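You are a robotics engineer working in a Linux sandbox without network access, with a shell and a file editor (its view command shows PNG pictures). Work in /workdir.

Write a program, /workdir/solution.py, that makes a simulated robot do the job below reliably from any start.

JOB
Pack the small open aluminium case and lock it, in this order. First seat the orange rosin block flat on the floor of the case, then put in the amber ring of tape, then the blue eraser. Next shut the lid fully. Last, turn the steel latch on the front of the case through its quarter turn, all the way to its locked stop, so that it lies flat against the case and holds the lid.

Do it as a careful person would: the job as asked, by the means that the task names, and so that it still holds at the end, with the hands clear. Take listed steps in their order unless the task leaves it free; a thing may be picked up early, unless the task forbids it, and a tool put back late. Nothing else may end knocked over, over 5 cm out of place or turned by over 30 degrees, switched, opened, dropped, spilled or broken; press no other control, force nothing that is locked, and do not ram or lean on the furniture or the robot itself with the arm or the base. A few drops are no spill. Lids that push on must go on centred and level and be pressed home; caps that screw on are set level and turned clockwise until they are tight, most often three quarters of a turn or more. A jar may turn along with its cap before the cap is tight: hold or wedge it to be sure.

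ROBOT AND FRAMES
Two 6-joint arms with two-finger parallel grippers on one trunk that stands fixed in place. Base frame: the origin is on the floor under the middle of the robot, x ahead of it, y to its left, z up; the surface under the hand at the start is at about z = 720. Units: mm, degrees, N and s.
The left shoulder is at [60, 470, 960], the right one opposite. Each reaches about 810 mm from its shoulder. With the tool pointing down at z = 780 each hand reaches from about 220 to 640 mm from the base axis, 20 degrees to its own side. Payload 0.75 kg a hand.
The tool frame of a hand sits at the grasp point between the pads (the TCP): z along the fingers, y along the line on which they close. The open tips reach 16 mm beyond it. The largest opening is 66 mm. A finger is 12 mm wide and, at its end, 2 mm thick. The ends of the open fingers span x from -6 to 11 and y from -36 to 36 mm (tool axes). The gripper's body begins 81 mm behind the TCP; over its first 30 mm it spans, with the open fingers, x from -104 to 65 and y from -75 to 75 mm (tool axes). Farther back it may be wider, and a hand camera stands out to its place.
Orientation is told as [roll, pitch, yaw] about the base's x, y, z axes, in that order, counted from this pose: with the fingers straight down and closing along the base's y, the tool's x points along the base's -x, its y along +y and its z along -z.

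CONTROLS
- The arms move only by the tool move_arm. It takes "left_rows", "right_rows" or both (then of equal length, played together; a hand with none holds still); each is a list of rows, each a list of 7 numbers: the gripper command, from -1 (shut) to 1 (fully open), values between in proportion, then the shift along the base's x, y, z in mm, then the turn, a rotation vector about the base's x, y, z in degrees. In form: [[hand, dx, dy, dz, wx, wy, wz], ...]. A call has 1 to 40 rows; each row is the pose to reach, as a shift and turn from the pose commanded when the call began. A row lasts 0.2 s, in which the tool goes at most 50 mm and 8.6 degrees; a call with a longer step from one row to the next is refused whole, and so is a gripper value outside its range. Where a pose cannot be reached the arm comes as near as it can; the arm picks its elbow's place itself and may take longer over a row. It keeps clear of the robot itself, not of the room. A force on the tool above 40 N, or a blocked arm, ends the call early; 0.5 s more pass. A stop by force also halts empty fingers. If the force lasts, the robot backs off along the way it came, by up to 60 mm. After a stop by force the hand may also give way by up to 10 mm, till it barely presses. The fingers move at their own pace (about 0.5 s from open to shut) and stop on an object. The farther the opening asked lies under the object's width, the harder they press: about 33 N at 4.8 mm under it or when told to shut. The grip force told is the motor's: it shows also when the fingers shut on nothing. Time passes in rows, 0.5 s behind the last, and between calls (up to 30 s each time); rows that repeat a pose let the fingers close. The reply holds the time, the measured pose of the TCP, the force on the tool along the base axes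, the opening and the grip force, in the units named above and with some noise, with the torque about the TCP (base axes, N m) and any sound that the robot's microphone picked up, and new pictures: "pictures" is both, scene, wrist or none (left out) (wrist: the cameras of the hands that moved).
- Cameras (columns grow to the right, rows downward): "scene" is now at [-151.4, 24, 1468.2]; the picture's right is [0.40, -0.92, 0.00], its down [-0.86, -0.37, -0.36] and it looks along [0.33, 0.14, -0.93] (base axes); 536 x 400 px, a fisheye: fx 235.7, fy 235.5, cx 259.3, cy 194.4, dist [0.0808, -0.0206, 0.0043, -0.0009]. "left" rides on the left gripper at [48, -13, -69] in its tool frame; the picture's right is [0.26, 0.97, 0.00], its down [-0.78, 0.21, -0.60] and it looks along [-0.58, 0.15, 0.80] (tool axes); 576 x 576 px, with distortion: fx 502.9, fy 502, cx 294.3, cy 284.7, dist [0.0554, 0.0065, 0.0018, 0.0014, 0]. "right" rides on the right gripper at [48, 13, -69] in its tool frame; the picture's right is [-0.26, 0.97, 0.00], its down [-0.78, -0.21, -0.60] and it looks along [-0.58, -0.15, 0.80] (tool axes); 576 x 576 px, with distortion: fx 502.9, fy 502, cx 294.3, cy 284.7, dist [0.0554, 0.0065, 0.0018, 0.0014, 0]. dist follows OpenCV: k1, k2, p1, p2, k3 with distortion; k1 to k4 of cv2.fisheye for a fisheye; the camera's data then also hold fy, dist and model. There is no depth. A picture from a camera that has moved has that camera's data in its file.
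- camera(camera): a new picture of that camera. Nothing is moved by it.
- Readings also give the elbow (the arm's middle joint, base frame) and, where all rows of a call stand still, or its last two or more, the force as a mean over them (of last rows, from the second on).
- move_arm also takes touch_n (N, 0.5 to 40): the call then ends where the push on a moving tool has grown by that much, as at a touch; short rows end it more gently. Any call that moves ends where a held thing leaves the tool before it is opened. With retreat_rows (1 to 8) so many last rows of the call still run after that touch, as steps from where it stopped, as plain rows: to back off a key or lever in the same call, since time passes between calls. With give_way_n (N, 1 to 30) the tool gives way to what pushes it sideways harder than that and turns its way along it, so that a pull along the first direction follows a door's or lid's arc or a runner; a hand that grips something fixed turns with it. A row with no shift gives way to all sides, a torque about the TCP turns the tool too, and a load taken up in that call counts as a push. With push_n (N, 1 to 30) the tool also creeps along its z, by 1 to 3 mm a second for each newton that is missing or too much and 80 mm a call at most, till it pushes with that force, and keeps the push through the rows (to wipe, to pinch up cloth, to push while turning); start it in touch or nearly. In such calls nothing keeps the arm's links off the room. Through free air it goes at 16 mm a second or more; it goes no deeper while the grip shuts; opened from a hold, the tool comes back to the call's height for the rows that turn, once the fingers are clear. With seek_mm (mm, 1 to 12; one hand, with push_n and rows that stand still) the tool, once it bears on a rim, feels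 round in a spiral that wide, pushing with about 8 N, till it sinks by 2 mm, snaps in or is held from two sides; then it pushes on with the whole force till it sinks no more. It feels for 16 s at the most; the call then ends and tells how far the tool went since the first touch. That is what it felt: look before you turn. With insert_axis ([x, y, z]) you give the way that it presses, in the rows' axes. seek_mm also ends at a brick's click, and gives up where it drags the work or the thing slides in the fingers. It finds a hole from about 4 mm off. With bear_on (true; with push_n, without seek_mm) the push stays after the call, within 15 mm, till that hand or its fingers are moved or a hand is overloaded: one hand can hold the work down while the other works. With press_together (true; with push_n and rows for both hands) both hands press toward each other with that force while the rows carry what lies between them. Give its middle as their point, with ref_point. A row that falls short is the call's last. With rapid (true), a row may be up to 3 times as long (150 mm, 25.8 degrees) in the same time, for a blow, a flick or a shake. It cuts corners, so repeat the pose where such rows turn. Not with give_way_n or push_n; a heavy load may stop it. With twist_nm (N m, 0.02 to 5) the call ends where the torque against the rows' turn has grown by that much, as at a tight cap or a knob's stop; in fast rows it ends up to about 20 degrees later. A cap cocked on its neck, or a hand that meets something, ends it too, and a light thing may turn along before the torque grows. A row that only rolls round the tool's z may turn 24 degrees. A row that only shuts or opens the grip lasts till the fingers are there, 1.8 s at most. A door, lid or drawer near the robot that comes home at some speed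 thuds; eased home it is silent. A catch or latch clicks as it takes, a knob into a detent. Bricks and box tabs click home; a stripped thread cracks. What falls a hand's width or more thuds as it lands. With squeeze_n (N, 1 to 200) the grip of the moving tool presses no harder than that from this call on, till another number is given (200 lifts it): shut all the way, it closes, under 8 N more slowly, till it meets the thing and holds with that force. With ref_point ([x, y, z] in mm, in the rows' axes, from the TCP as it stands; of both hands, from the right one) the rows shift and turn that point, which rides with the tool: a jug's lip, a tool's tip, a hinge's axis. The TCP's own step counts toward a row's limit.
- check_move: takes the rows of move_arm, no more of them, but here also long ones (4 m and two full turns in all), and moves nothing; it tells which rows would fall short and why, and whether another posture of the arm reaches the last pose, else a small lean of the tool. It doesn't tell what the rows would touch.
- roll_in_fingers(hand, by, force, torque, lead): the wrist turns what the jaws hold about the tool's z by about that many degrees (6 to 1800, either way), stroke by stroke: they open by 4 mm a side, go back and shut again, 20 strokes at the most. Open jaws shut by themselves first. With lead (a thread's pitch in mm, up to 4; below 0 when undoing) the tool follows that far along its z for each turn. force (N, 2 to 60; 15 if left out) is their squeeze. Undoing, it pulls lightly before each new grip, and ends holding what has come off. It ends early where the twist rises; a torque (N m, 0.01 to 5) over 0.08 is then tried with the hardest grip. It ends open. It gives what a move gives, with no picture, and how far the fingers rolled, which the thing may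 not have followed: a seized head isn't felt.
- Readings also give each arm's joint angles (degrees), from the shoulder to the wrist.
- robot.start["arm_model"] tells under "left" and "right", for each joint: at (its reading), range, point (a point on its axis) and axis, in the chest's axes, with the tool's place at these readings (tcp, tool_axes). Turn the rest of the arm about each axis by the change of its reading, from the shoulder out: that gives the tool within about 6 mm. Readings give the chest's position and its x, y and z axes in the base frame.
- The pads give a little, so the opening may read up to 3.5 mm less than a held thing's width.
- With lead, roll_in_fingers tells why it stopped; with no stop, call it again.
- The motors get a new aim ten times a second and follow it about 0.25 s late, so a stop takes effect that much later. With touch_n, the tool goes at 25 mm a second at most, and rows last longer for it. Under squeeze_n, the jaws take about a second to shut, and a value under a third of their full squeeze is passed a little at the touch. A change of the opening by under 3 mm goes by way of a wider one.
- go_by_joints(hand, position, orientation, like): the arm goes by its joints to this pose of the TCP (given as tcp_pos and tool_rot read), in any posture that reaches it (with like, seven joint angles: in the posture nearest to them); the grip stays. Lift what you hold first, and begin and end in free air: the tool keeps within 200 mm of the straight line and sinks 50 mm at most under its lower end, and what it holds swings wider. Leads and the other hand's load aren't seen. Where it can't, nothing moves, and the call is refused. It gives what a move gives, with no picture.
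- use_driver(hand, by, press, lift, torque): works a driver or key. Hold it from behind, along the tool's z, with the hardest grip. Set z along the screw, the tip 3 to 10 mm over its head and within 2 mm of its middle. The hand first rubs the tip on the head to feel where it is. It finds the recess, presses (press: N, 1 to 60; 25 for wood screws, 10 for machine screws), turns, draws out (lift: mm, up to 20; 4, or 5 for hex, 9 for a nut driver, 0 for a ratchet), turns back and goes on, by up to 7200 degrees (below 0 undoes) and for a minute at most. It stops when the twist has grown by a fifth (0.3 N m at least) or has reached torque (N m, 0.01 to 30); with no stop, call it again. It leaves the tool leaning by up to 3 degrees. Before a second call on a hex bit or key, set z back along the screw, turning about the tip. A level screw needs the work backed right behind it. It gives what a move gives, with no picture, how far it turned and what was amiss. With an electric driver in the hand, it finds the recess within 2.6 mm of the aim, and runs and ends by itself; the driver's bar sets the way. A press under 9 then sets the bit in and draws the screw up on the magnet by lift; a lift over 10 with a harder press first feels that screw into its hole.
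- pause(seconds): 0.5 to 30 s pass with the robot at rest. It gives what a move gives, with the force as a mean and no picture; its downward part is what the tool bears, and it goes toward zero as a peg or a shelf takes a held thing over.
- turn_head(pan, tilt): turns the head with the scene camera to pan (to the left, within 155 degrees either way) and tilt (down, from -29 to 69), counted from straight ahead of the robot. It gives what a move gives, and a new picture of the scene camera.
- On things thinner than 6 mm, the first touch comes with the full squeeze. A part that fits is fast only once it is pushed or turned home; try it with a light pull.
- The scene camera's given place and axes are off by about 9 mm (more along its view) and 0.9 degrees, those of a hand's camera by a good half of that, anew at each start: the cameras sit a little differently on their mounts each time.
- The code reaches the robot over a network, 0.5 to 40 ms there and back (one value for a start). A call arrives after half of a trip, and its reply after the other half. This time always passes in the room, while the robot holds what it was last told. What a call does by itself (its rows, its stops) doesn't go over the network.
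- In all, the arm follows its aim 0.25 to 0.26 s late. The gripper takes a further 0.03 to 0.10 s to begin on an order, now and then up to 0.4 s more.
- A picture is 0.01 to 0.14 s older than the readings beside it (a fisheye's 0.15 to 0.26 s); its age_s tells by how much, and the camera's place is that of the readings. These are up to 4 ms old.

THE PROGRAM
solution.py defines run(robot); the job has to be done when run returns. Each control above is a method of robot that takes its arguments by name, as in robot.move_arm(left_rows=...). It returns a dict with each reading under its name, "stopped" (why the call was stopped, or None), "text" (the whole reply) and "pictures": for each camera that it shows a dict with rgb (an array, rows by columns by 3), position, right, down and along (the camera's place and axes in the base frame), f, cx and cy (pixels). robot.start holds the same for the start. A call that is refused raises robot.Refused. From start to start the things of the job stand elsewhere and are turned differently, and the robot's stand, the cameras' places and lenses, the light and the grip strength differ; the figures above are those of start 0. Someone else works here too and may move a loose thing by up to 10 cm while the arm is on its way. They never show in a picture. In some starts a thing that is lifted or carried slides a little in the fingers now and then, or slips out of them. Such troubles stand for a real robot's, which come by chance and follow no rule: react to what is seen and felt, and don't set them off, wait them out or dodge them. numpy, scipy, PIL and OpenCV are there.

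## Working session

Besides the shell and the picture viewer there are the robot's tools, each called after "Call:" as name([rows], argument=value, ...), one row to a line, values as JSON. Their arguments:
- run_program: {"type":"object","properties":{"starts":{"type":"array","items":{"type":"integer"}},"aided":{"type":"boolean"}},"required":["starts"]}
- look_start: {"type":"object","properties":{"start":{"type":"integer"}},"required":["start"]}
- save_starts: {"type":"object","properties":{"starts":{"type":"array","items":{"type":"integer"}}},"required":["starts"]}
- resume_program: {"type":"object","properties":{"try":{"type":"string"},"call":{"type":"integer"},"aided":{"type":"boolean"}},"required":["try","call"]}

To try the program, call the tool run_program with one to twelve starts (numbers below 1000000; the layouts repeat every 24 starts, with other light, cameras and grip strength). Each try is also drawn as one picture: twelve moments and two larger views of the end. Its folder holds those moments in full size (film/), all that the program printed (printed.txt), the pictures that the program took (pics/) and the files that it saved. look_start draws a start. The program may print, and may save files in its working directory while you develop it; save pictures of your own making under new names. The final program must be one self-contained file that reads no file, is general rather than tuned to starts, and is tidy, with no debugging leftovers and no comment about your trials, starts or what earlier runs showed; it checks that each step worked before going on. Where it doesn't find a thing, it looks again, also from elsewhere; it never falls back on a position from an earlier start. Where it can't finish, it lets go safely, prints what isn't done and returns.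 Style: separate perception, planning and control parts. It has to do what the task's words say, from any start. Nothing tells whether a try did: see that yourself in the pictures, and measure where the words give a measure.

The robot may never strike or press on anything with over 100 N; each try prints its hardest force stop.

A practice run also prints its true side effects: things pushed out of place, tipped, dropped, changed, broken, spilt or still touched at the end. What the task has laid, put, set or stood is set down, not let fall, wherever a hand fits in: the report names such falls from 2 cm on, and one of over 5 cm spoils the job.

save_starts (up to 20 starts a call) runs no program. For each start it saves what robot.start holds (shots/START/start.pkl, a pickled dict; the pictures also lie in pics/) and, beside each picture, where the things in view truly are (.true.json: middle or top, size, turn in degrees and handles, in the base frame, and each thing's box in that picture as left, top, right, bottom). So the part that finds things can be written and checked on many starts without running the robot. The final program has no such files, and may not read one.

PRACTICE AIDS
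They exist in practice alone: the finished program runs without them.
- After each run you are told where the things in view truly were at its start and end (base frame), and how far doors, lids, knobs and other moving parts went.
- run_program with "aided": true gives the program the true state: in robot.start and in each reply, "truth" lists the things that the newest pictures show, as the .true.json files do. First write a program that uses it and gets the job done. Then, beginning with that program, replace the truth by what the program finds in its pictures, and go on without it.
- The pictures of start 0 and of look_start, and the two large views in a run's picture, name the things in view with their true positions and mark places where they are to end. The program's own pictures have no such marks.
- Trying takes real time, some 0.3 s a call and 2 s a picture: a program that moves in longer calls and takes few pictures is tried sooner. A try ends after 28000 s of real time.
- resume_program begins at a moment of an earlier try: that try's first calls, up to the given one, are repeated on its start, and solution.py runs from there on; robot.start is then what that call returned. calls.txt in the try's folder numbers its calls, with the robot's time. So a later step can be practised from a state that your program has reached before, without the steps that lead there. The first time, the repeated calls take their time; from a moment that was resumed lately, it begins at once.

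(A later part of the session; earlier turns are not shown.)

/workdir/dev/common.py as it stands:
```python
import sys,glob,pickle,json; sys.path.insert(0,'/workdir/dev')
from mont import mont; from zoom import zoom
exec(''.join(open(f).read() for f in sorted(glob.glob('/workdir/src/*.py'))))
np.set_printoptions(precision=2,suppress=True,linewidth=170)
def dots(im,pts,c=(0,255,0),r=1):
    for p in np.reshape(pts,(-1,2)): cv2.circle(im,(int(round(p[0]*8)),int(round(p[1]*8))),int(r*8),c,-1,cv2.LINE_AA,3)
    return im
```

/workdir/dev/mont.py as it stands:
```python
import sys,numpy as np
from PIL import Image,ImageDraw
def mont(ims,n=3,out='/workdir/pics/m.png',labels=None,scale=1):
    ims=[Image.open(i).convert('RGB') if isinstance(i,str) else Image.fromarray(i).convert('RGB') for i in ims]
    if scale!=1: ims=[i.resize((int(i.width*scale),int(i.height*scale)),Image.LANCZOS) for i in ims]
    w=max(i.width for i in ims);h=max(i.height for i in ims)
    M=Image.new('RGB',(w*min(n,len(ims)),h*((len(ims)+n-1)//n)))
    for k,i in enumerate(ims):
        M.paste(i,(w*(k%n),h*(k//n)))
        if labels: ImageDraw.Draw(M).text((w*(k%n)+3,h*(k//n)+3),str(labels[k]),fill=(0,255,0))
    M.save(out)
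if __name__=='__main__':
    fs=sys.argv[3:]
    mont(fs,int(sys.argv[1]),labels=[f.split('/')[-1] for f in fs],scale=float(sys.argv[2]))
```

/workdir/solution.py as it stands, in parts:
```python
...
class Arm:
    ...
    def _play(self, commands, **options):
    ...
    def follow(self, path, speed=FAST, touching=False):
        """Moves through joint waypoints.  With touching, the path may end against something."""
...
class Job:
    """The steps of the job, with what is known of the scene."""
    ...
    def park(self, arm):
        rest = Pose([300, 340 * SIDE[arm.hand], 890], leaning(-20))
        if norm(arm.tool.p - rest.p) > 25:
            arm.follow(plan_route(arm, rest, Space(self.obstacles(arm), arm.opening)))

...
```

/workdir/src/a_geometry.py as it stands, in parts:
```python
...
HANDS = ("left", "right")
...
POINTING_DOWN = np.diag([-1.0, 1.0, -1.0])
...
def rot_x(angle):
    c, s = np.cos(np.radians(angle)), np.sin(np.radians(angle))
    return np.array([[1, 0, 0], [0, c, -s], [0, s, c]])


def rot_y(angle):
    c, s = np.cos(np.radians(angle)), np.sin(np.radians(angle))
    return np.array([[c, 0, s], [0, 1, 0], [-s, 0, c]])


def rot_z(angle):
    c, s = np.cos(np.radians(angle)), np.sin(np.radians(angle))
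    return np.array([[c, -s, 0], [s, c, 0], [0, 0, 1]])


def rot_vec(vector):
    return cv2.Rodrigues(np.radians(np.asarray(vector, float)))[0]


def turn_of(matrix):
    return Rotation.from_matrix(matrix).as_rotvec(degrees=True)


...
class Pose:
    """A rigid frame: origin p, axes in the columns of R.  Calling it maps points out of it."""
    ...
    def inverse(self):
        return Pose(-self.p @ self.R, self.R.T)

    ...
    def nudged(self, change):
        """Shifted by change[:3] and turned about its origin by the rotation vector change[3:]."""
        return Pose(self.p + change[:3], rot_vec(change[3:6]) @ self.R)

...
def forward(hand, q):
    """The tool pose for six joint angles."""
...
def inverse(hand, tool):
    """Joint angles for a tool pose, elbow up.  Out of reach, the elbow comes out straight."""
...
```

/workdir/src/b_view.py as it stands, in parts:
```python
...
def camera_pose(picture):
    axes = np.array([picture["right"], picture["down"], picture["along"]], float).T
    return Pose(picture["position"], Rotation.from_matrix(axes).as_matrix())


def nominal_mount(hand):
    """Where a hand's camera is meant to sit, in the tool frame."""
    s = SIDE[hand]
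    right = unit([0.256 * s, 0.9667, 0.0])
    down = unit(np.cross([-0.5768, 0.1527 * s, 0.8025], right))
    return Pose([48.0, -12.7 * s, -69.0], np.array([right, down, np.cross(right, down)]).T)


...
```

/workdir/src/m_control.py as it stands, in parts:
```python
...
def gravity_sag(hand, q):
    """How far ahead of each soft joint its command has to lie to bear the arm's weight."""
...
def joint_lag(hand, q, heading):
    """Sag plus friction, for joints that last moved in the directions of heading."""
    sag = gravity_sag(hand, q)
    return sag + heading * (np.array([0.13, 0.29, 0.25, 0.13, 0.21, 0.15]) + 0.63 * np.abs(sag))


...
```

Call:
run_program(starts=[0,17], aided=true)

```text
start 0: the program ran to its end; ended at 379 s after 146 calls; force stops 0; side effects: none; picture: runs/012_start0/film.png
truly, at the start (base frame, mm): rosin block middle [426.0, -242.0, 728.0], turned 169.0 degrees; parts case top [470.0, 0.0, 723.0], turned -90.0 degrees; amber tape roll middle [271.0, -17.0, 726.0], turned 30.0 degrees; blue eraser middle [267.0, 97.0, 724.0], turned -7.0 degrees; parts case lid middle [537.0, 0.0, 805.0], turned to 100.0 degrees (shut 0.0, open 100.0); parts case latch middle [415.0, 0.0, 743.0], turned to 80.0 degrees (shut 0.0, open 80.0); parts case handle middle [554.0, 0.0, 817.0], turned to 0.0 degrees (shut 0.0, open 178.0); aluminium parts case middle [470.0, 0.0, 745.0], turned -90.0 degrees; navy curtain middle [574.0, -482.0, 1033.0], its own corners [[554.0, -649.0, 153.0], [583.0, -308.0, 154.0], [587.0, -305.0, 1910.0], [569.0, -650.0, 1910.0]], 2% lying open
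truly, at the end (base frame, mm): parts case lid middle [474.0, -2.0, 792.0], turned to -0.0 degrees (shut 0.0, open 100.0); parts case latch middle [432.0, 1.0, 756.0], turned to 0.1 degrees (shut 0.0, open 80.0); steel parts dish middle [540.0, 455.0, 728.0], turned 90.0 degrees; repair book cover middle [595.0, 338.0, 734.0], turned to -0.0 degrees (shut 0.0, open 180.0); repair book middle [595.0, 338.0, 727.0], turned 86.0 degrees; navy curtain middle [574.0, -482.0, 1033.0], its own corners [[554.0, -649.0, 153.0], [583.0, -308.0, 154.0], [587.0, -305.0, 1910.0], [569.0, -650.0, 1910.0]], 2% lying open; heating mat plug middle [490.0, 640.0, 753.0], turned 90.0 degrees; parts case handle middle [459.0, -1.0, 806.0], turned to -0.0 degrees (shut 0.0, open 178.0); glass screen guard middle [602.0, 171.0, 720.0], turned 142.0 degrees; aluminium parts case middle [474.0, -2.0, 745.0], turned -94.0 degrees; toothpick middle [700.0, -229.0, 753.0], turned 90.0 degrees; toothpick pot cap middle [709.0, -226.0, 784.0], turned 90.0 degrees; toothpick middle [706.0, -230.0, 753.0], turned 90.0 degrees; toothpick middle [704.0, -222.0, 753.0], turned 90.0 degrees; white wiping rag middle [693.0, 213.0, 724.0], its own corners [[693.0, 114.0, 721.0], [629.0, 206.0, 721.0], [696.0, 307.0, 721.0], [631.0, 221.0, 723.0]], 58% lying open; toothpick middle [705.0, -215.0, 753.0], turned 90.0 degrees
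truly, parts that move: parts case lid turns from 0 (shut) to 100 (open) degrees: 100 at the start, -0 to 100 on the way, -0 at the end; parts case latch turns from 0 (shut) to 80 (open) degrees: 80 at the start, 0.1 to 80 on the way, 0.1 at the end; parts case handle turns from 0 (shut) to 178 (open) degrees: 0 at the start, 0 to 0.1 on the way, -0 at the end; repair book cover turns from 0 (shut) to 180 (open) degrees: -0 at the start, -0 to -0 on the way, -0 at the end; nipper handle turns from 0 (shut) to 28 (open) degrees: -0 at the start, -0 to -0 on the way, -0 at the end; lamp lower arm turns from -15 (shut) to 35 (open) degrees: -0 at the start, -0 to -0 on the way, -0 at the end
the rosin block is no longer where it was

start 17: the program ran to its end; ended at 345 s after 137 calls; force stops 0; side effects: none; picture: runs/012_start17/film.png
truly, at the start (base frame, mm): rosin block middle [416.0, -220.0, 728.0], turned -106.0 degrees; parts case top [520.0, 0.0, 723.0], turned -90.0 degrees; amber tape roll middle [289.0, -25.0, 726.0], turned -25.0 degrees; blue eraser middle [483.0, 234.0, 724.0], turned -131.0 degrees; parts case lid middle [587.0, 0.0, 805.0], turned to 100.0 degrees (shut 0.0, open 100.0); parts case latch middle [465.0, 0.0, 743.0], turned to 80.0 degrees (shut 0.0, open 80.0); aluminium parts case middle [520.0, 0.0, 745.0], turned -90.0 degrees; parts case handle middle [604.0, 0.0, 817.0], turned to 0.0 degrees (shut 0.0, open 178.0); glass screen guard middle [652.0, 171.0, 720.0], turned 142.0 degrees
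truly, at the end (base frame, mm): parts case lid middle [528.0, -5.0, 792.0], turned to -0.0 degrees (shut 0.0, open 100.0); parts case latch middle [486.0, -3.0, 756.0], turned to 0.0 degrees (shut 0.0, open 80.0); steel parts dish middle [590.0, 455.0, 728.0], turned 90.0 degrees; repair book cover middle [645.0, 338.0, 734.0], turned to -0.0 degrees (shut 0.0, open 180.0); navy curtain middle [624.0, -482.0, 1033.0], its own corners [[604.0, -649.0, 153.0], [633.0, -308.0, 154.0], [637.0, -305.0, 1910.0], [619.0, -650.0, 1910.0]], 2% lying open; repair book middle [645.0, 338.0, 727.0], turned 86.0 degrees; heating mat plug middle [540.0, 640.0, 753.0], turned 90.0 degrees; parts case handle middle [513.0, -4.0, 806.0], turned to -0.0 degrees (shut 0.0, open 178.0); aluminium parts case middle [528.0, -5.0, 745.0], turned -93.0 degrees
truly, parts that move: parts case lid turns from 0 (shut) to 100 (open) degrees: 100 at the start, -0 to 100 on the way, -0 at the end; parts case latch turns from 0 (shut) to 80 (open) degrees: 80 at the start, 0 to 80 on the way, 0 at the end; parts case handle turns from 0 (shut) to 178 (open) degrees: 0 at the start, 0 to 0.1 on the way, -0 at the end; repair book cover turns from 0 (shut) to 180 (open) degrees: -0 at the start, -0 to -0 on the way, -0 at the end; nipper handle turns from 0 (shut) to 28 (open) degrees: -0 at the start, -0 to -0 on the way, -0 at the end; lamp lower arm turns from -15 (shut) to 35 (open) degrees: -0 at the start, -0 to -0 on the way, -0 at the end
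```

```bash
cd /workdir; awk '/close_in/{p=1} p' runs/012_start0/trace.txt | grep -v park | cut -c1-150
```

```text
33 116s r close_in/travel to [ 431.2 -225.3  780.5] miss [5.8 3.3 0.1] w 66.0
34 PIC r
34 TEXT ['taken']
    find_lying rosin block 0.97 [ 422.2 -245.4  726.4] 79
    find_lying eraser 0.40 [ 483.5 -249.4  724.1] 90
35 122s r close_in/travel to [ 425.9 -225.9  780.4] miss [-3.4 -3.5 -1.9] w 66.0
36 PIC r rosin=369,-207,728 y169 t0;
36 TEXT ['taken']
    find_lying rosin block 0.58 [ 365.5 -209.3  728.1] 79
    find_lying eraser 0.43 [ 483.  -263.2  724. ] 90
SETBACK the rosin block is no longer where it was
37 126s r survey/travel to [ 265.5 -245.3  928.2] miss [-2.6 -0.8 -2.7] w 66.0
38 PIC r
38 TEXT ['taken']
    find_lying rosin block 0.85 [ 368.8 -208.8  727.3] 79
    find_lying eraser 0.53 [ 173.  -394.6  724.4] 90
39 135s r close_in/travel to [ 372.6 -189.3  781.3] miss [2.1 0.7 1.3] w 66.0
40 PIC r
40 TEXT ['taken']
    find_lying rosin block 0.97 [ 365.1 -210.4  726.9] 79
41 140s r close_in/travel to [ 368.9 -190.9  780.9] miss [0.1 3.9 1.7] w 66.0
42 PIC r
42 TEXT ['taken']
    find_lying rosin block 0.98 [ 365.4 -210.6  726.5] 79
44 144s r take to [ 366.5 -204.7  742.4] miss [ 0.3 -3.8  0.2] w 54.1
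45 145s r take/settle to [ 366.5 -204.7  742.4] miss [-0.2  1.1 -0.8] w 54.1
46 147s r take to [ 365.4 -210.6  726. ] miss [ 1.  -0.7  0.7] w 54.1
49 152s r take to [ 365.4 -210.6  758. ] miss [2.5 2.  3.1] w 34.8
50 PIC r rosin=370,-203,763 y169 t1;
50 TEXT ['taken']
    find_held 0.98 [ 1.2 -0.3 -0.8] [0.8 0.  0. ]
52 162s r set_down/travel to [473.9  -2.3 796.3] miss [-1.8 -3.3 -4.6] w 34.8
53 164s r set_down to [473.9  -2.3 790.3] miss [-0.7 -0.7 -0.5] w 34.8
54 PIC r rosin=471,-2,791 y-91 t5;
54 TEXT ['taken']
    find_held 0.85 [ 1.4  0.1 -1.6] [0.4 0.  0.7]
55 166s r set_down to [473.9  -2.3 764.2] miss [-1.5 -0.1 -0.8] w 34.8
56 168s r set_down to [473.9  -2.3 739.3] miss [-0.4 -1.3 -0.3] w 34.8
57 170s r set_down to [473.9  -2.3 727.3] miss [1.3 0.6 4.4] w 34.8
59 173s r set_down to [474.8  -1.8 785. ] miss [1.8 0.8 2.4] w 41.8
61 177s r inspect_case/travel to [396.6 -19.6 871.1] miss [1.9 1.4 3.4] w 65.9
62 PIC r rosin=474,0,731 y-91 t0;
62 TEXT ['taken']
    fit_case 0.82
63 185s r close_in/travel to [262.6 -24.1 782.8] miss [ 0.7  0.6 -1.9] w 65.9
64 PIC r
64 TEXT ['taken']
    find_lying ring of tape 0.90 [270.9 -19.4 726.8] 1
66 189s r take to [268.6 -20.9 743.5] miss [-0.8 -0.3  2.2] w 57.8
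67 190s r take/settle to [268.6 -20.9 743.5] miss [-0.5 -1.5 -1.2] w 57.8
68 191s r take/settle to [268.6 -20.9 743.5] miss [0.6 2.9 2. ] w 57.8
69 193s r take/settle to [268.6 -20.9 743.5] miss [-0.3 -0.4  0.4] w 57.8
70 195s r take to [270.9 -19.4 726.3] miss [-0.4 -2.  -3.3] w 57.6
73 200s r take to [270.9 -19.4 758.3] miss [-0.1 -2.6 -3.6] w 39.0
74 PIC r tape=272,-19,758 y30 t1;
74 TEXT ['taken']
    find_held 0.78 [-2.4 -0.2 -2.4] [ 0.   0.3 -0. ]
75 208s r set_down/travel to [476.1  -0.6 793.9] miss [-3.9 -0.3 -1.9] w 39.0
76 210s r set_down to [476.1  -0.6 787.9] miss [3.3 0.5 1.1] w 39.0
77 212s r set_down/settle to [476.1  -0.6 787.9] miss [ 0.3 -3.  -8. ] w 39.0
78 214s r set_down/settle to [476.1  -0.6 787.9] miss [-1.1  1.9  2.6] w 39.0
79 216s r set_down/settle to [476.1  -0.6 787.9] miss [-0.6 -2.  -5.5] w 39.0
80 PIC r tape=476,-2,786 y3 t4;
80 TEXT ['taken']
    find_held 0.77 [-2.4 -0.  -2.4] [-0.   1.2  0. ]
81 219s r set_down to [476.1  -0.6 769. ] miss [-1.1 -1.   1.8] w 39.0
82 220s r set_down to [476.1  -0.6 752.9] miss [1.5 2.2 3.3] w 39.0
83 222s r set_down to [476.1  -0.6 740.9] miss [0.5 0.  1.6] w 39.0
84 224s r set_down to [476.1  -0.6 736.9] miss [1.5 0.4 4.7] w 39.0
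86 227s r set_down to [476.8  -1.2 785. ] miss [ 1.5 -1.3  0.1] w 45.9
88 231s r inspect_case/travel to [397.4 -18.6 871.1] miss [2.4 2.5 6.3] w 66.1
89 PIC r rosin=475,0,731 y-91 t0; tape=478,1,745 y3 t0;
89 TEXT ['taken']
    fit_case 0.84
92 249s l close_in/travel to [281.8  93.6 778.5] miss [-1.3  0.4 -0.8] w 66.0
93 PIC l
93 TEXT ['taken']
    find_lying eraser 0.99 [266.5  95.3 724.3] 173
95 252s l take to [271.   94.8 740.3] miss [-1.7  3.6 -2.7] w 33.9
96 254s l take/settle to [271.   94.8 740.3] miss [ 1.4 -1.8  3.6] w 33.9
97 256s l take/settle to [271.   94.8 740.3] miss [-1.4  1.2 -1.2] w 33.9
98 257s l take/settle to [271.   94.8 740.3] miss [ 0.   0.  -0.1] w 33.9
99 259s l take to [266.5  95.3 723.5] miss [ 0.3  1.4 -0.4] w 33.9
102 263s l take to [266.5  95.3 755.5] miss [-1.7  0.6  0.2] w 15.1
103 PIC l eraser=266,97,757 y-7 t0;
103 TEXT ['taken']
    find_held 0.99 [ 0.3 -0.1 -1.2] [ 0.   0.4 -0.2]
106 282s l set_down/travel to [474.5   0.1 790.2] miss [-0.4  3.1 -1.5] w 15.1
107 285s l set_down to [474.5   0.1 784.2] miss [ 1.5 -0.9  7.6] w 15.1
108 287s l set_down/settle to [474.5   0.1 784.2] miss [-0.2  0.4  3. ] w 15.1
109 289s l set_down/settle to [474.5   0.1 784.2] miss [-0.1  0.   1.6] w 15.1
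110 PIC l eraser=473,2,786 y-180 t1;
110 TEXT ['taken']
    find_held 0.96 [ 1.3 -0.3 -3.1] [-0.1  2.5 -0. ]
111 291s l set_down to [474.5   0.1 770.7] miss [-1.   0.4  0.2] w 15.1
112 292s l set_down to [474.5   0.1 761.2] miss [-0.1 -0.4  0.7] w 15.1
113 294s l set_down to [474.5   0.1 749.2] miss [ 1.  -1.2  5.2] w 15.1
115 297s l set_down to [476.1  -2.  785. ] miss [-0.2  0.  -1.3] w 21.9
117 302s l inspect_case/travel to [399.8  29.4 878.8] miss [-0.5 -0.9  2.3] w 65.7
118 PIC l rosin=476,0,731 y-91 t0; tape=479,0,745 y3 t0; eraser=475,0,755 y-180 t0;
118 TEXT ['taken']
    fit_case 0.87
120 318s l shut_lid/travel to [536.8  90.4 830.8] miss [-0.1  2.4 -3.2] w 65.7
121 PIC l
121 TEXT ['taken']
123 321s l shut_lid to [536.8  65.4 830.8] miss [ 1.3  2.2 -1.4] w 48.0
124 323s l shut_lid to [536.8  40.4 830.8] miss [-0.9  0.5  0.5] w 48.0
126 334s l shut_lid to [461.8  28.9 811. ] miss [ 2.3 -1.   1.2] w 48.0
127 337s l shut_lid to [453.1  27.4 798.5] miss [-1.3  0.3 -1.7] w 48.0
128 TEXT ['heard: thud']
128 341s l shut_lid to [453.1  82.4 798.5] miss [-4.2 -0.2 -5.5] w 48.0
130 348s l shut_lid/travel to [332.9 -23.2 838. ] miss [-0.4 -1.3  0.7] w 65.9
131 PIC l rosin=478,-1,731 y-97 t0; tape=482,-2,745 y-3 t0; eraser=478,-2,755 y175 t0; lid=0; case=472,-1,745 y-96 t0;
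131 TEXT ['taken']
133 352s l lock_latch/travel to [370.2  -3.6 790. ] miss [-1.3 -1.2  2.2] w 0.0
134 354s l lock_latch to [373.   -3.6 748.7] miss [ 0.6  1.7 -1.1] w 0.0
135 357s l lock_latch to [398.2  -3.5 730. ] miss [-0.2  0.3 -1.1] w 0.0
136 362s l lock_latch to [421.2  -3.5 766.7] miss [-1.9  0.1 -3.1] w 0.0
137 TEXT ['heard: click']
137 363s l lock_latch to [423.2  -3.5 768. ] miss [ 0.3 -1.7  1.6] w 0.0
138 365s l lock_latch to [426.2  -3.5 768. ] miss [-1.9 -0.1 -0.6] w 0.0
139 366s l lock_latch to [429.2  -3.5 768. ] miss [-2.5 -1.9 -0.5] w 0.0
140 368s l lock_latch to [380.2  -3.5 780. ] miss [-0.6  0.4 -1.8] w 0.0
142 372s l lock_latch/travel to [332.9 -23.2 838. ] miss [-3.1  0.2 -0.2] w 65.8
143 PIC l rosin=480,-3,731 y-96 t0; tape=484,-3,745 y-2 t0; eraser=479,-3,755 y176 t0; latch=0; case=474,-2,745 y-94 t0;
143 TEXT ['taken']
144 376s l lock_latch/travel to [377.5  59.4 819.7] miss [ 1.1 -0.9  1.3] w 65.8
145 PIC l
145 TEXT ['taken']
```

```bash
cd /workdir && python3 dev/mont.py 5 0.55 $(ls runs/012_start17/pics/*.png | tail -15)
```

```text
(no output)
```

View /workdir/pics/m.png

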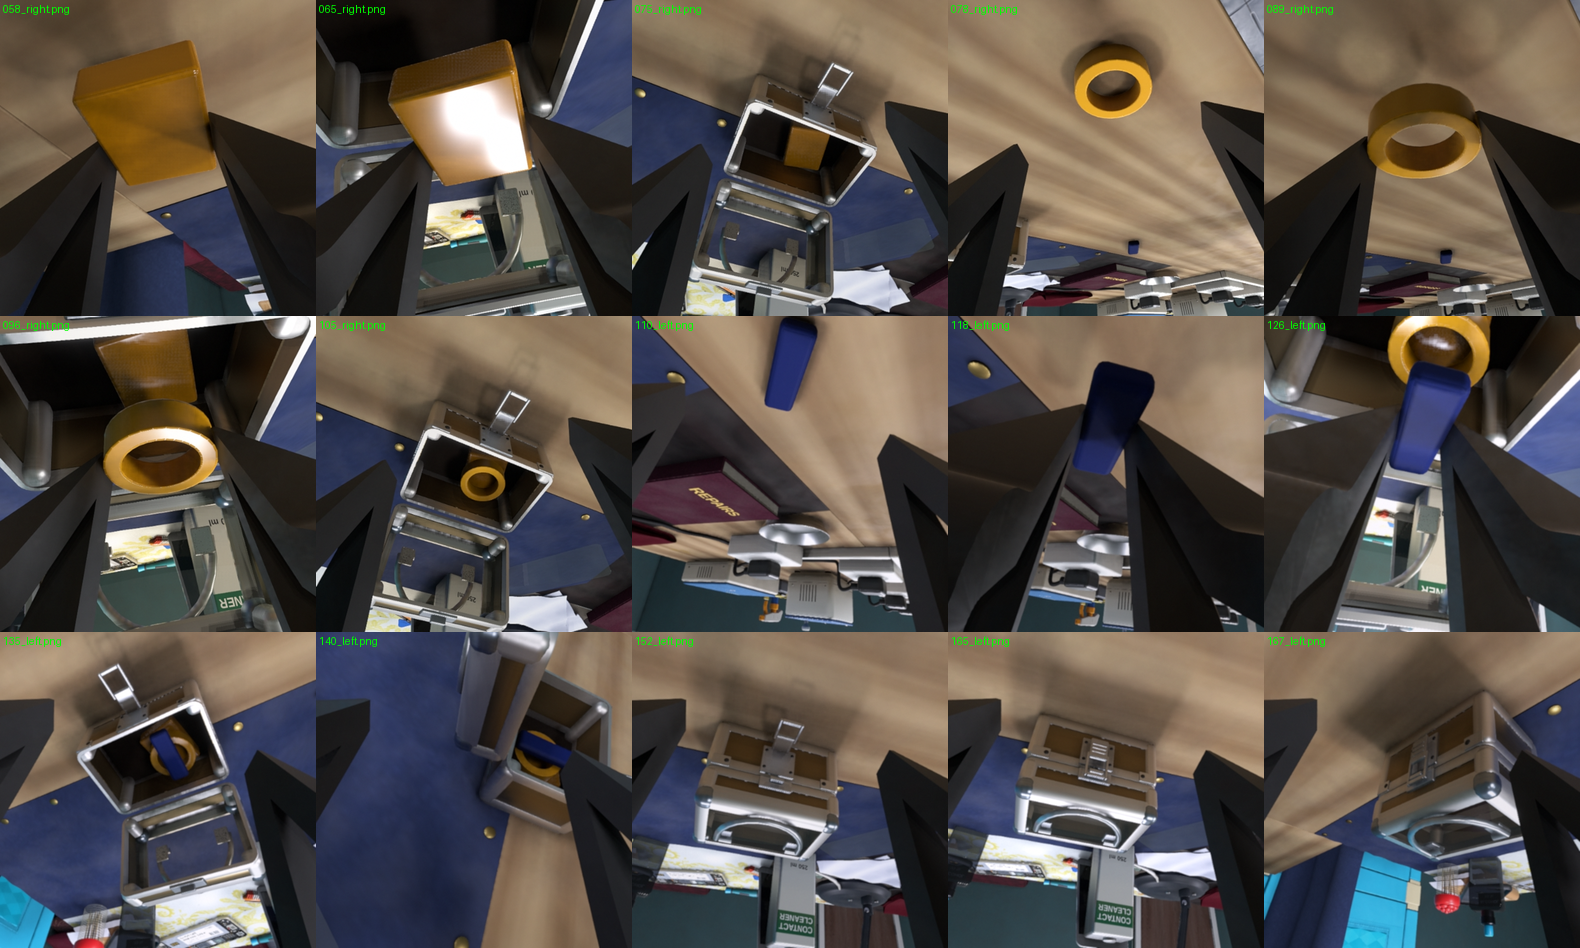

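```bash
cd /workdir && cat > dev/l2.py <<'E'
from common import *
def series(D,h):
    L=pickle.load(open(D+'/log.pkl','rb'));s=int(D.split('start')[1])
    Q=lambda r: inverse(h,Pose(r[h+'_tcp_pos'],forward(h,np.delete(r[h+'_joint angles'],2)).R))
    st=pickle.load(open(f'shots/{s}/start.pkl','rb')) if s<28 else L[0][3]['start']
    q=Q(st);C=forward(h,q+joint_lag(h,q,0));out=[]
    for i,(c,a,r,w) in enumerate(L):
        rows=np.array(a.get(h+'_rows',[[0]*7]));qs=np.array([inverse(h,C)]+[inverse(h,C.nudged(x[1:])) for x in rows]);C=C.nudged(rows[-1][1:]);qn=Q(r)
        out.append((i+1,h+'_rows' in a,qs,q,qn,w['where'],r['time_s']));q=qn
    return out
if __name__=='__main__':
    h=sys.argv[2]
    for i,mv,qs,q,qn,w,t in series(sys.argv[1],h)[int(sys.argv[3]):int(sys.argv[4])]:
        sag=gravity_sag(h,qn);print(i,len(qs)-1,'dq',(qn-q)[:5],'lag',(qs[-1]-qn-sag)[:5],(joint_lag(h,qn,1)-sag)[1:3])
E
python3 dev/l2.py runs/012_start0 right 60 86; python3 dev/l2.py runs/012_start0 left 91 100
```

```text
61 9 dq [-0.01 -8.18 -0.39 14.5  22.08] lag [ 0.03 -1.11 -0.44  0.42  0.66] [1.38 0.46]
62 1 dq [0. 0. 0. 0. 0.] lag [ 0.03 -1.11 -0.44  0.42  0.66] [1.38 0.46]
63 31 dq [ 15.25 -19.22  55.9   -8.79 -47.08] lag [ 0.09 -1.75  1.23  0.05 -0.76] [1.17 0.43]
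64 1 dq [0. 0. 0. 0. 0.] lag [ 0.09 -1.75  1.23  0.05 -0.76] [1.17 0.43]
65 3 dq [ 0.01 -0.08  0.2  -0.01 -0.42] lag [ 0.08 -1.67  1.03  0.06 -0.34] [1.17 0.43]
66 8 dq [-0.46  4.67 -0.68 -0.28 -3.99] lag [-0.14  0.68  0.07 -0.13 -0.64] [1.18 0.42]
67 4 dq [ 0.01  0.51 -0.24 -0.31  0.23] lag [-0.16  0.61 -0.07 -0.   -0.22] [1.18 0.42]
68 5 dq [-0.06 -0.07 -0.59  0.49 -0.03] lag [-0.12 -1.73  0.39  0.   -0.73] [1.19 0.42]
69 5 dq [-0.01 -0.16  0.69 -0.19 -0.23] lag [ 0.15 -1.57  1.23 -0.25 -0.57] [1.18 0.42]
70 8 dq [-0.06  2.88 -0.69 -0.92 -1.89] lag [-0.2   0.54 -0.01  0.29 -0.2 ] [1.19 0.41]
71 3 dq [-0.01  0.11 -0.17 -0.38 -0.45] lag [-0.1   0.67  0.51  0.13 -0.12] [1.19 0.41]
72 3 dq [-0.01  0.07 -0.15 -0.02  0.08] lag [-0.11  0.71  0.49 -0.23 -0.65] [1.19 0.41]
73 8 dq [-0.13 -4.01  0.19  1.32  4.62] lag [-0.05 -1.92  0.19  0.11 -0.13] [1.19 0.42]
74 1 dq [0. 0. 0. 0. 0.] lag [-0.05 -1.92  0.19  0.11 -0.13] [1.19 0.42]
75 37 dq [-17.21  25.13 -57.67   3.9   30.94] lag [-0.33  0.23  1.63  0.18 -1.69] [1.41 0.47]
76 8 dq [-0.52  0.54 -0.38  0.2  -1.46] lag [-0.08 -0.89  3.19  0.03 -1.64] [1.42 0.47]
77 7 dq [ 0.12 -0.82  3.35 -0.4  -2.02] lag [ 0.25 -0.68  0.44 -0.03 -0.06] [1.41 0.47]
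78 11 dq [ 0.33  0.49 -3.01  0.2   2.42] lag [ 0.04 -0.47  2.57  0.15 -1.88] [1.41 0.47]
79 7 dq [-0.31 -0.78  3.11  0.1  -2.33] lag [-0.18 -0.49  0.33  0.11 -0.15] [1.41 0.47]
80 1 dq [0. 0. 0. 0. 0.] lag [-0.18 -0.49  0.33  0.11 -0.15] [1.41 0.47]
81 8 dq [ 0.15  1.38 -0.55 -0.21 -0.64] lag [ 0.    0.44  0.99  0.07 -1.23] [1.41 0.47]
82 5 dq [-0.07  1.47  0.    0.21 -2.47] lag [-0.17  0.71  1.    0.02 -0.75] [1.41 0.47]
83 7 dq [-0.    1.07  0.45 -0.2  -1.02] lag [-0.14  1.07  0.54  0.1  -0.4 ] [1.41 0.47]
84 5 dq [-0.02 -0.15  0.53 -0.1  -0.78] lag [-0.13  1.38  0.47  0.16 -0.23] [1.41 0.47]
85 3 dq [-0.01  0.46  0.05 -0.   -0.21] lag [-0.16  0.25  0.95  0.02 -0.54] [1.41 0.47]
86 9 dq [-0.16 -3.45 -2.55  0.09  6.41] lag [-0.   -2.48  1.4   0.04 -1.01] [1.41 0.47]
92 31 dq [ 31.75  31.39 -29.43   5.22  -9.27] lag [-0.01  1.18 -0.92  0.12  0.91] [1.17 0.42]
93 1 dq [0. 0. 0. 0. 0.] lag [-0.01  1.18 -0.92  0.12  0.91] [1.17 0.42]
94 3 dq [ 0.01  0.2  -0.13 -0.    0.03] lag [-0.02  0.98 -0.68  0.12  0.72] [1.17 0.41]
95 8 dq [ 0.74  3.78  2.24  0.92 -5.13] lag [ 0.22  1.09 -0.19 -0.23  0.97] [1.17 0.4 ]
96 5 dq [ 0.17 -0.36 -1.03 -0.32  0.59] lag [ 0.27 -1.4  -0.56 -0.22  1.05] [1.17 0.4 ]
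97 5 dq [ 0.13  0.4   0.49 -0.09 -0.29] lag [ 0.2   1.04 -0.18 -0.17  0.81] [1.17 0.4 ]
98 5 dq [-0.04 -0.19  0.03 -0.01 -0.33] lag [-0.02 -1.35 -0.75 -0.13  1.05] [1.17 0.4 ]
99 8 dq [ 0.37  1.85  0.58  0.2  -2.12] lag [ 0.21  1.05 -0.29  0.18  0.98] [1.17 0.4 ]
100 3 dq [ 0.04 -0.05  0.12  0.12 -0.08] lag [ 0.15  1.11 -0.34 -0.25  1.13] [1.17 0.4 ]
```

```bash
cd /workdir && cat > dev/l3.py <<'E'
from common import *
E1=[];E2=[];E3=[];E4=[]
for D in glob.glob('runs/012*'):
  for c,a,r,w in pickle.load(open(D+'/log.pkl','rb')):
    if c=='camera':
        h=a['camera'];T=camera_pose(r['pictures'][h])@nominal_mount(h).inverse()
        x,y,z=r[h+'_tool_rot'];R=rot_z(z)@rot_y(y)@rot_x(x)@POINTING_DOWN
        F=forward(h,np.delete(r[h+'_joint angles'],2))
        E1.append(turn_of(R@T.R.T));E2.append(turn_of(F.R@T.R.T));E3.append(T.p-r[h+'_tcp_pos']);E4.append(inverse(h,T)-np.delete(r[h+'_joint angles'],2))
for E in(E1,E2,E3,E4): print(np.mean(E,0),np.std(E,0))
E
python3 dev/l3.py
```

```text
[ 0.03  0.06 -0.01] [0.05 0.03 0.04]
[ 0.03  0.09 -0.  ] [0.06 0.05 0.08]
[-0.35 -0.03  0.04] [0.23 0.35 0.3 ]
[ 0.05 -0.17  0.26 -0.09 -0.12  0.15] [0.04 0.13 0.25 0.08 0.14 0.11]
```

```bash
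cd /workdir && cat > dev/l4.py <<'E'
from common import *
def load(D,h):
    L=pickle.load(open(D+'/log.pkl','rb'));s=int(D.split('start')[1])
    def T(r):
        x,y,z=r[h+'_tool_rot'];return Pose(r[h+'_tcp_pos'],rot_z(z)@rot_y(y)@rot_x(x)@POINTING_DOWN)
    st=pickle.load(open(f'shots/{s}/start.pkl','rb'));C=Pose(T(st).p,POINTING_DOWN);o=[]
    for i,(c,a,r,w) in enumerate(L):
        if h+'_rows' in a: C=C.nudged(np.array(a[h+'_rows'])[-1][1:]);o.append((i+1,C,inverse(h,T(r))))
    return inverse(h,T(st)),o
for D in sorted(glob.glob('runs/012*')):
  for h in HANDS:
    q0,o=load(D,h)
    def lags(x): return np.array([inverse(h,Pose(C.p+x[:3],C.R@rot_vec(x[3:6])))-q-gravity_sag(h,q) for _,C,q in o])
    B=np.array([joint_lag(h,q,1)-gravity_sag(h,q) for _,C,q in o])
    s=least_squares(lambda x:np.r_[(abs(lags(x))-B*x[6:]).ravel(),x[3:6]*.3],np.r_[0,0,5,0,0,0,np.ones(6)],loss='soft_l1',f_scale=.1)
    print(D,h,s.x,'model0',forward(h,q0+joint_lag(h,q0,0)).p-forward(h,q0).p,'sd',s.fun[:-3].reshape(-1,6).std(0))
    if h=='right' and D.endswith('t0'):
        for (i,_,q),l in zip(o,lags(s.x)):
            if 63<=i<=86: print(i,l,round(q[2]))
E
python3 dev/l4.py
```

```text
runs/012_start0 left [-0.59  1.59  7.26  0.27 -0.28 -0.14  0.85  1.01  0.63  1.06  0.91  1.16] model0 [-0.8   1.39 10.94] sd [0.09 0.29 0.35 0.14 0.26 0.16]
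runs/012_start0 right [-0.26 -0.01  7.63 -0.28 -0.21 -0.08  0.88  0.9   1.05  1.05  1.21  1.07] model0 [-0.26 -0.31  9.74] sd [0.08 0.42 0.4  0.11 0.35 0.12]
63 [ 0.18 -1.29  0.84 -0.18 -0.43  0.11] 90
65 [ 0.15 -1.25  0.71 -0.1  -0.13  0.02] 90
66 [-0.07  1.17 -0.44 -0.28 -0.19  0.05] 89
67 [-0.09  1.09 -0.55 -0.16  0.19  0.12] 89
68 [-0.01 -1.27 -0.07 -0.31 -0.33  0.32] 89
69 [ 0.25 -1.08  0.72 -0.5  -0.08  0.42] 89
70 [-0.11  1.02 -0.5   0.05  0.2  -0.1 ] 89
71 [ 0.01  1.18 -0.08 -0.16  0.44  0.3 ] 88
72 [-0.03  1.2  -0.03 -0.42 -0.2   0.25] 88
73 [ 0.04 -1.43 -0.31 -0.13  0.34  0.18] 88
75 [-0.28  1.33 -0.21  0.09 -0.48 -0.23] 31
76 [-0.02  0.11  1.55 -0.09 -0.55  0.02] 31
77 [ 0.31  0.23 -1.   -0.16  0.89  0.24] 34
78 [ 0.09  0.64  0.69  0.06 -0.62  0.19] 31
79 [-0.12  0.55 -1.38  0.01  1.02 -0.09] 34
81 [ 0.07  1.39 -0.54 -0.07 -0.22  0.03] 33
82 [-0.12  1.65 -0.53 -0.08  0.23 -0.11] 33
83 [-0.08  2.17 -1.31 -0.03  0.84 -0.11] 34
84 [-0.06  2.39 -1.21 -0.01  0.87  0.04] 34
85 [-0.12  1.15 -0.51 -0.05  0.4  -0.11] 34
86 [ 0.03 -1.65  0.12 -0.02 -0.19 -0.21] 32
runs/012_start17 left [-0.25 -0.4   8.25  0.38 -0.1  -0.11  1.19  0.93  0.78  0.95  0.86  1.21] model0 [ 0.3  -0.38 11.26] sd [0.07 0.14 0.17 0.14 0.15 0.15]
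runs/012_start17 right [-0.1   0.29  8.69 -0.35 -0.33 -0.08  0.91  0.9   0.84  1.65  0.98  1.82] model0 [-0.1  -0.13 11.02] sd [0.08 0.22 0.26 0.21 0.19 0.25]
```

```bash
cd /workdir && cat > dev/e9.py <<'E'
def run(robot):
    job=Job(robot);L,A=job.arms;f=open('out.txt','w');np.set_printoptions(precision=2,suppress=True,linewidth=250)
    for a in job.arms: job.park(a)
    a=A
    for q3 in(88,34):
        q2=84-11.3-(q3-11.3)/2;a.follow([np.array([60,q2,q3,-10,165-q2-q3,60.])])
        for d in([.1,.5,.3,.15,.15,.15],[0,0,.4,0,0,0]):
            c0=a.command.copy();q0=a.q;o=[]
            for k in (0,0,-1,-2,-3,-4,-5,-6,-7,-8,-8,-7,-6,-5,-4,-3,-2,-1,0,-8,0):
                a._play([c0+k*np.array(d)]*3);o.append([k,*(a.q-q0)])
            o=np.array(o).T;print(q3,d,file=f)
            for r in o[[0,1,2,3,5]]: print(*['%5.2f'%x for x in r],file=f)
    f.close()
E
cat src/*.py dev/e9.py > solution.py
```

```text
(no output)
```

Call:
run_program(starts=[0], aided=true)

```text
start 0: the program ran to its end; ended at 113 s after 88 calls; force stops 0; side effects: none; picture: runs/013_start0/film.png
truly, at the start (base frame, mm): rosin block middle [426.0, -242.0, 728.0], turned 169.0 degrees; parts case top [470.0, 0.0, 723.0], turned -90.0 degrees; amber tape roll middle [271.0, -17.0, 726.0], turned 30.0 degrees; blue eraser middle [267.0, 97.0, 724.0], turned -7.0 degrees; parts case lid middle [537.0, 0.0, 805.0], turned to 100.0 degrees (shut 0.0, open 100.0); parts case latch middle [415.0, 0.0, 743.0], turned to 80.0 degrees (shut 0.0, open 80.0); parts case handle middle [554.0, 0.0, 817.0], turned to 0.0 degrees (shut 0.0, open 178.0); aluminium parts case middle [470.0, 0.0, 745.0], turned -90.0 degrees; navy curtain middle [574.0, -482.0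, 1033.0], its own corners [[554.0, -649.0, 153.0], [583.0, -308.0, 154.0], [587.0, -305.0, 1910.0], [569.0, -650.0, 1910.0]], 2% lying open
truly, at the end (base frame, mm): rosin block middle [426.0, -242.0, 728.0], turned 169.0 degrees; parts case top [470.0, 0.0, 723.0], turned -90.0 degrees; amber tape roll middle [271.0, -17.0, 726.0], turned 30.0 degrees; blue eraser middle [267.0, 97.0, 724.0], turned -7.0 degrees; parts case lid middle [537.0, 0.0, 805.0], turned to 100.0 degrees (shut 0.0, open 100.0); parts case latch middle [415.0, 0.0, 743.0], turned to 80.0 degrees (shut 0.0, open 80.0); aluminium parts case middle [470.0, 0.0, 745.0], turned -90.0 degrees; parts case handle middle [554.0, 0.0, 817.0], turned to 0.0 degrees (shut 0.0, open 178.0); glass screen guard middle [602.0, 171.0, 720.0], turned 142.0 degrees; sealed cleaner tin middle [679.0, 73.0, 788.0], turned 83.0 degrees; steel parts dish middle [540.0, 455.0, 728.0], turned 90.0 degrees; phone display middle [727.0, 67.0, 792.0], turned 173.0 degrees; white wiping rag middle [693.0, 213.0, 724.0], its own corners [[693.0, 114.0, 721.0], [629.0, 206.0, 721.0], [696.0, 307.0, 721.0], [631.0, 221.0, 723.0]], 58% lying open; repair book cover middle [595.0, 338.0, 734.0], turned to -0.0 degrees (shut 0.0, open 180.0); repair book middle [595.0, 338.0, 727.0], turned 86.0 degrees; nipper handle middle [737.0, 140.0, 728.0], turned to -0.0 degrees (shut 0.0, open 28.0)
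truly, parts that move: parts case lid turns from 0 (shut) to 100 (open) degrees: 100 at the start, 100 to 100 on the way, 100 at the end; parts case latch turns from 0 (shut) to 80 (open) degrees: 80 at the start, 80 to 80 on the way, 80 at the end; parts case handle turns from 0 (shut) to 178 (open) degrees: 0 at the start, 0 to 0 on the way, 0 at the end; repair book cover turns from 0 (shut) to 180 (open) degrees: -0 at the start, -0 to -0 on the way, -0 at the end; nipper handle turns from 0 (shut) to 28 (open) degrees: -0 at the start, -0 to -0 on the way, -0 at the end
```

```bash
cd /workdir && cat runs/013_start0/out.txt
```

```text
88 [0.1, 0.5, 0.3, 0.15, 0.15, 0.15]
 0.00  0.00 -1.00 -2.00 -3.00 -4.00 -5.00 -6.00 -7.00 -8.00 -8.00 -7.00 -6.00 -5.00 -4.00 -3.00 -2.00 -1.00  0.00 -8.00  0.00
-0.00  0.01 -0.01 -0.02 -0.02 -0.06 -0.11 -0.28 -0.45 -0.50 -0.51 -0.53 -0.53 -0.37 -0.36 -0.25  0.11  0.08  0.11 -0.31  0.44
-0.02  0.02 -0.01 -0.00 -0.06 -0.06 -0.60 -1.18 -1.83 -2.14 -2.26 -2.29 -2.29 -2.27 -2.29 -1.93 -1.37 -0.78 -0.34 -2.07  0.13
 0.03 -0.05 -0.00 -0.29 -0.70 -0.99 -1.26 -1.62 -1.71 -1.91 -1.79 -1.83 -1.76 -1.51 -1.01 -1.03 -0.81 -0.63 -0.33 -2.26 -1.07
-0.11 -0.08 -0.18 -0.31 -0.64 -0.65 -0.74 -0.62 -0.95 -0.96 -1.16 -1.59 -1.55 -1.22 -1.20 -0.85 -0.71 -0.50 -0.34 -0.77  0.04
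88 [0, 0, 0.4, 0, 0, 0]
 0.00  0.00 -1.00 -2.00 -3.00 -4.00 -5.00 -6.00 -7.00 -8.00 -8.00 -7.00 -6.00 -5.00 -4.00 -3.00 -2.00 -1.00  0.00 -8.00  0.00
 0.03  0.03  0.00  0.02  0.01 -0.02 -0.02 -0.07 -0.08 -0.11 -0.10 -0.10 -0.09 -0.17 -0.27 -0.31 -0.31 -0.32 -0.30 -0.33 -0.35
 0.03 -0.01 -0.00  0.11  0.10  0.13  0.05  0.09  0.04  0.12  0.12  0.09  0.13  0.17  0.19  0.15  0.23  0.16  0.13  0.15  0.23
 0.11  0.26  0.29  0.04  0.03 -0.57 -0.46 -0.98 -1.31 -1.89 -1.92 -1.74 -1.51 -1.03 -1.00 -0.46 -0.11  0.28  1.14 -1.58  0.36
-0.03 -0.16 -0.10  0.05 -0.13  0.03 -0.19 -0.12 -0.24 -0.14 -0.20 -0.65 -0.41 -0.55 -0.38 -0.50 -0.42 -0.45 -0.77 -0.27 -0.09
34 [0.1, 0.5, 0.3, 0.15, 0.15, 0.15]
 0.00  0.00 -1.00 -2.00 -3.00 -4.00 -5.00 -6.00 -7.00 -8.00 -8.00 -7.00 -6.00 -5.00 -4.00 -3.00 -2.00 -1.00  0.00 -8.00  0.00
 0.01  0.01 -0.00 -0.03 -0.09 -0.15 -0.29 -0.36 -0.48 -0.52 -0.55 -0.53 -0.54 -0.52 -0.45 -0.32 -0.28 -0.31 -0.11 -0.45 -0.11
-0.17  0.03  0.14  0.25  0.09  0.34  0.02 -0.00 -1.10 -1.18 -1.21 -1.35 -1.32 -1.44 -1.46 -0.97 -0.47  0.25  0.20 -0.26  1.01
 0.39 -0.00 -0.46 -2.02 -2.06 -3.43 -2.31 -3.19 -2.65 -3.62 -3.70 -2.24 -1.82 -3.48 -2.52 -2.66 -2.21 -1.92 -0.90 -4.80 -2.10
-0.31 -0.03 -0.08  0.16  0.16  0.67 -0.52 -0.22 -0.77 -0.40 -0.40 -1.11 -1.36  0.32 -0.23 -0.07  0.07  0.85  0.00  0.06  0.49
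34 [0, 0, 0.4, 0, 0, 0]
 0.00  0.00 -1.00 -2.00 -3.00 -4.00 -5.00 -6.00 -7.00 -8.00 -8.00 -7.00 -6.00 -5.00 -4.00 -3.00 -2.00 -1.00  0.00 -8.00  0.00
 0.02 -0.00  0.04  0.14  0.13  0.12  0.13  0.13  0.11  0.12  0.12  0.13  0.11  0.13  0.14  0.14  0.14  0.16  0.17  0.13  0.15
 0.10  0.18  0.58  0.69  0.83  0.62  0.73  0.64  0.98  0.45  0.59  0.63  0.59  0.57  0.52  0.54  0.64  0.75  0.60  0.45  0.52
-0.14 -0.18 -0.96 -1.13 -2.42 -1.99 -2.92 -2.28 -2.29 -2.25 -2.53 -1.49 -1.07 -0.39  0.29  0.74  0.23  0.57  0.82 -2.28  0.79
 0.14  0.17  0.86  0.72  1.37  0.66  1.17  0.53  0.19 -0.11  0.12 -0.35 -0.53 -0.69 -0.61 -0.89  0.01  0.17  0.07  0.02  0.18
```

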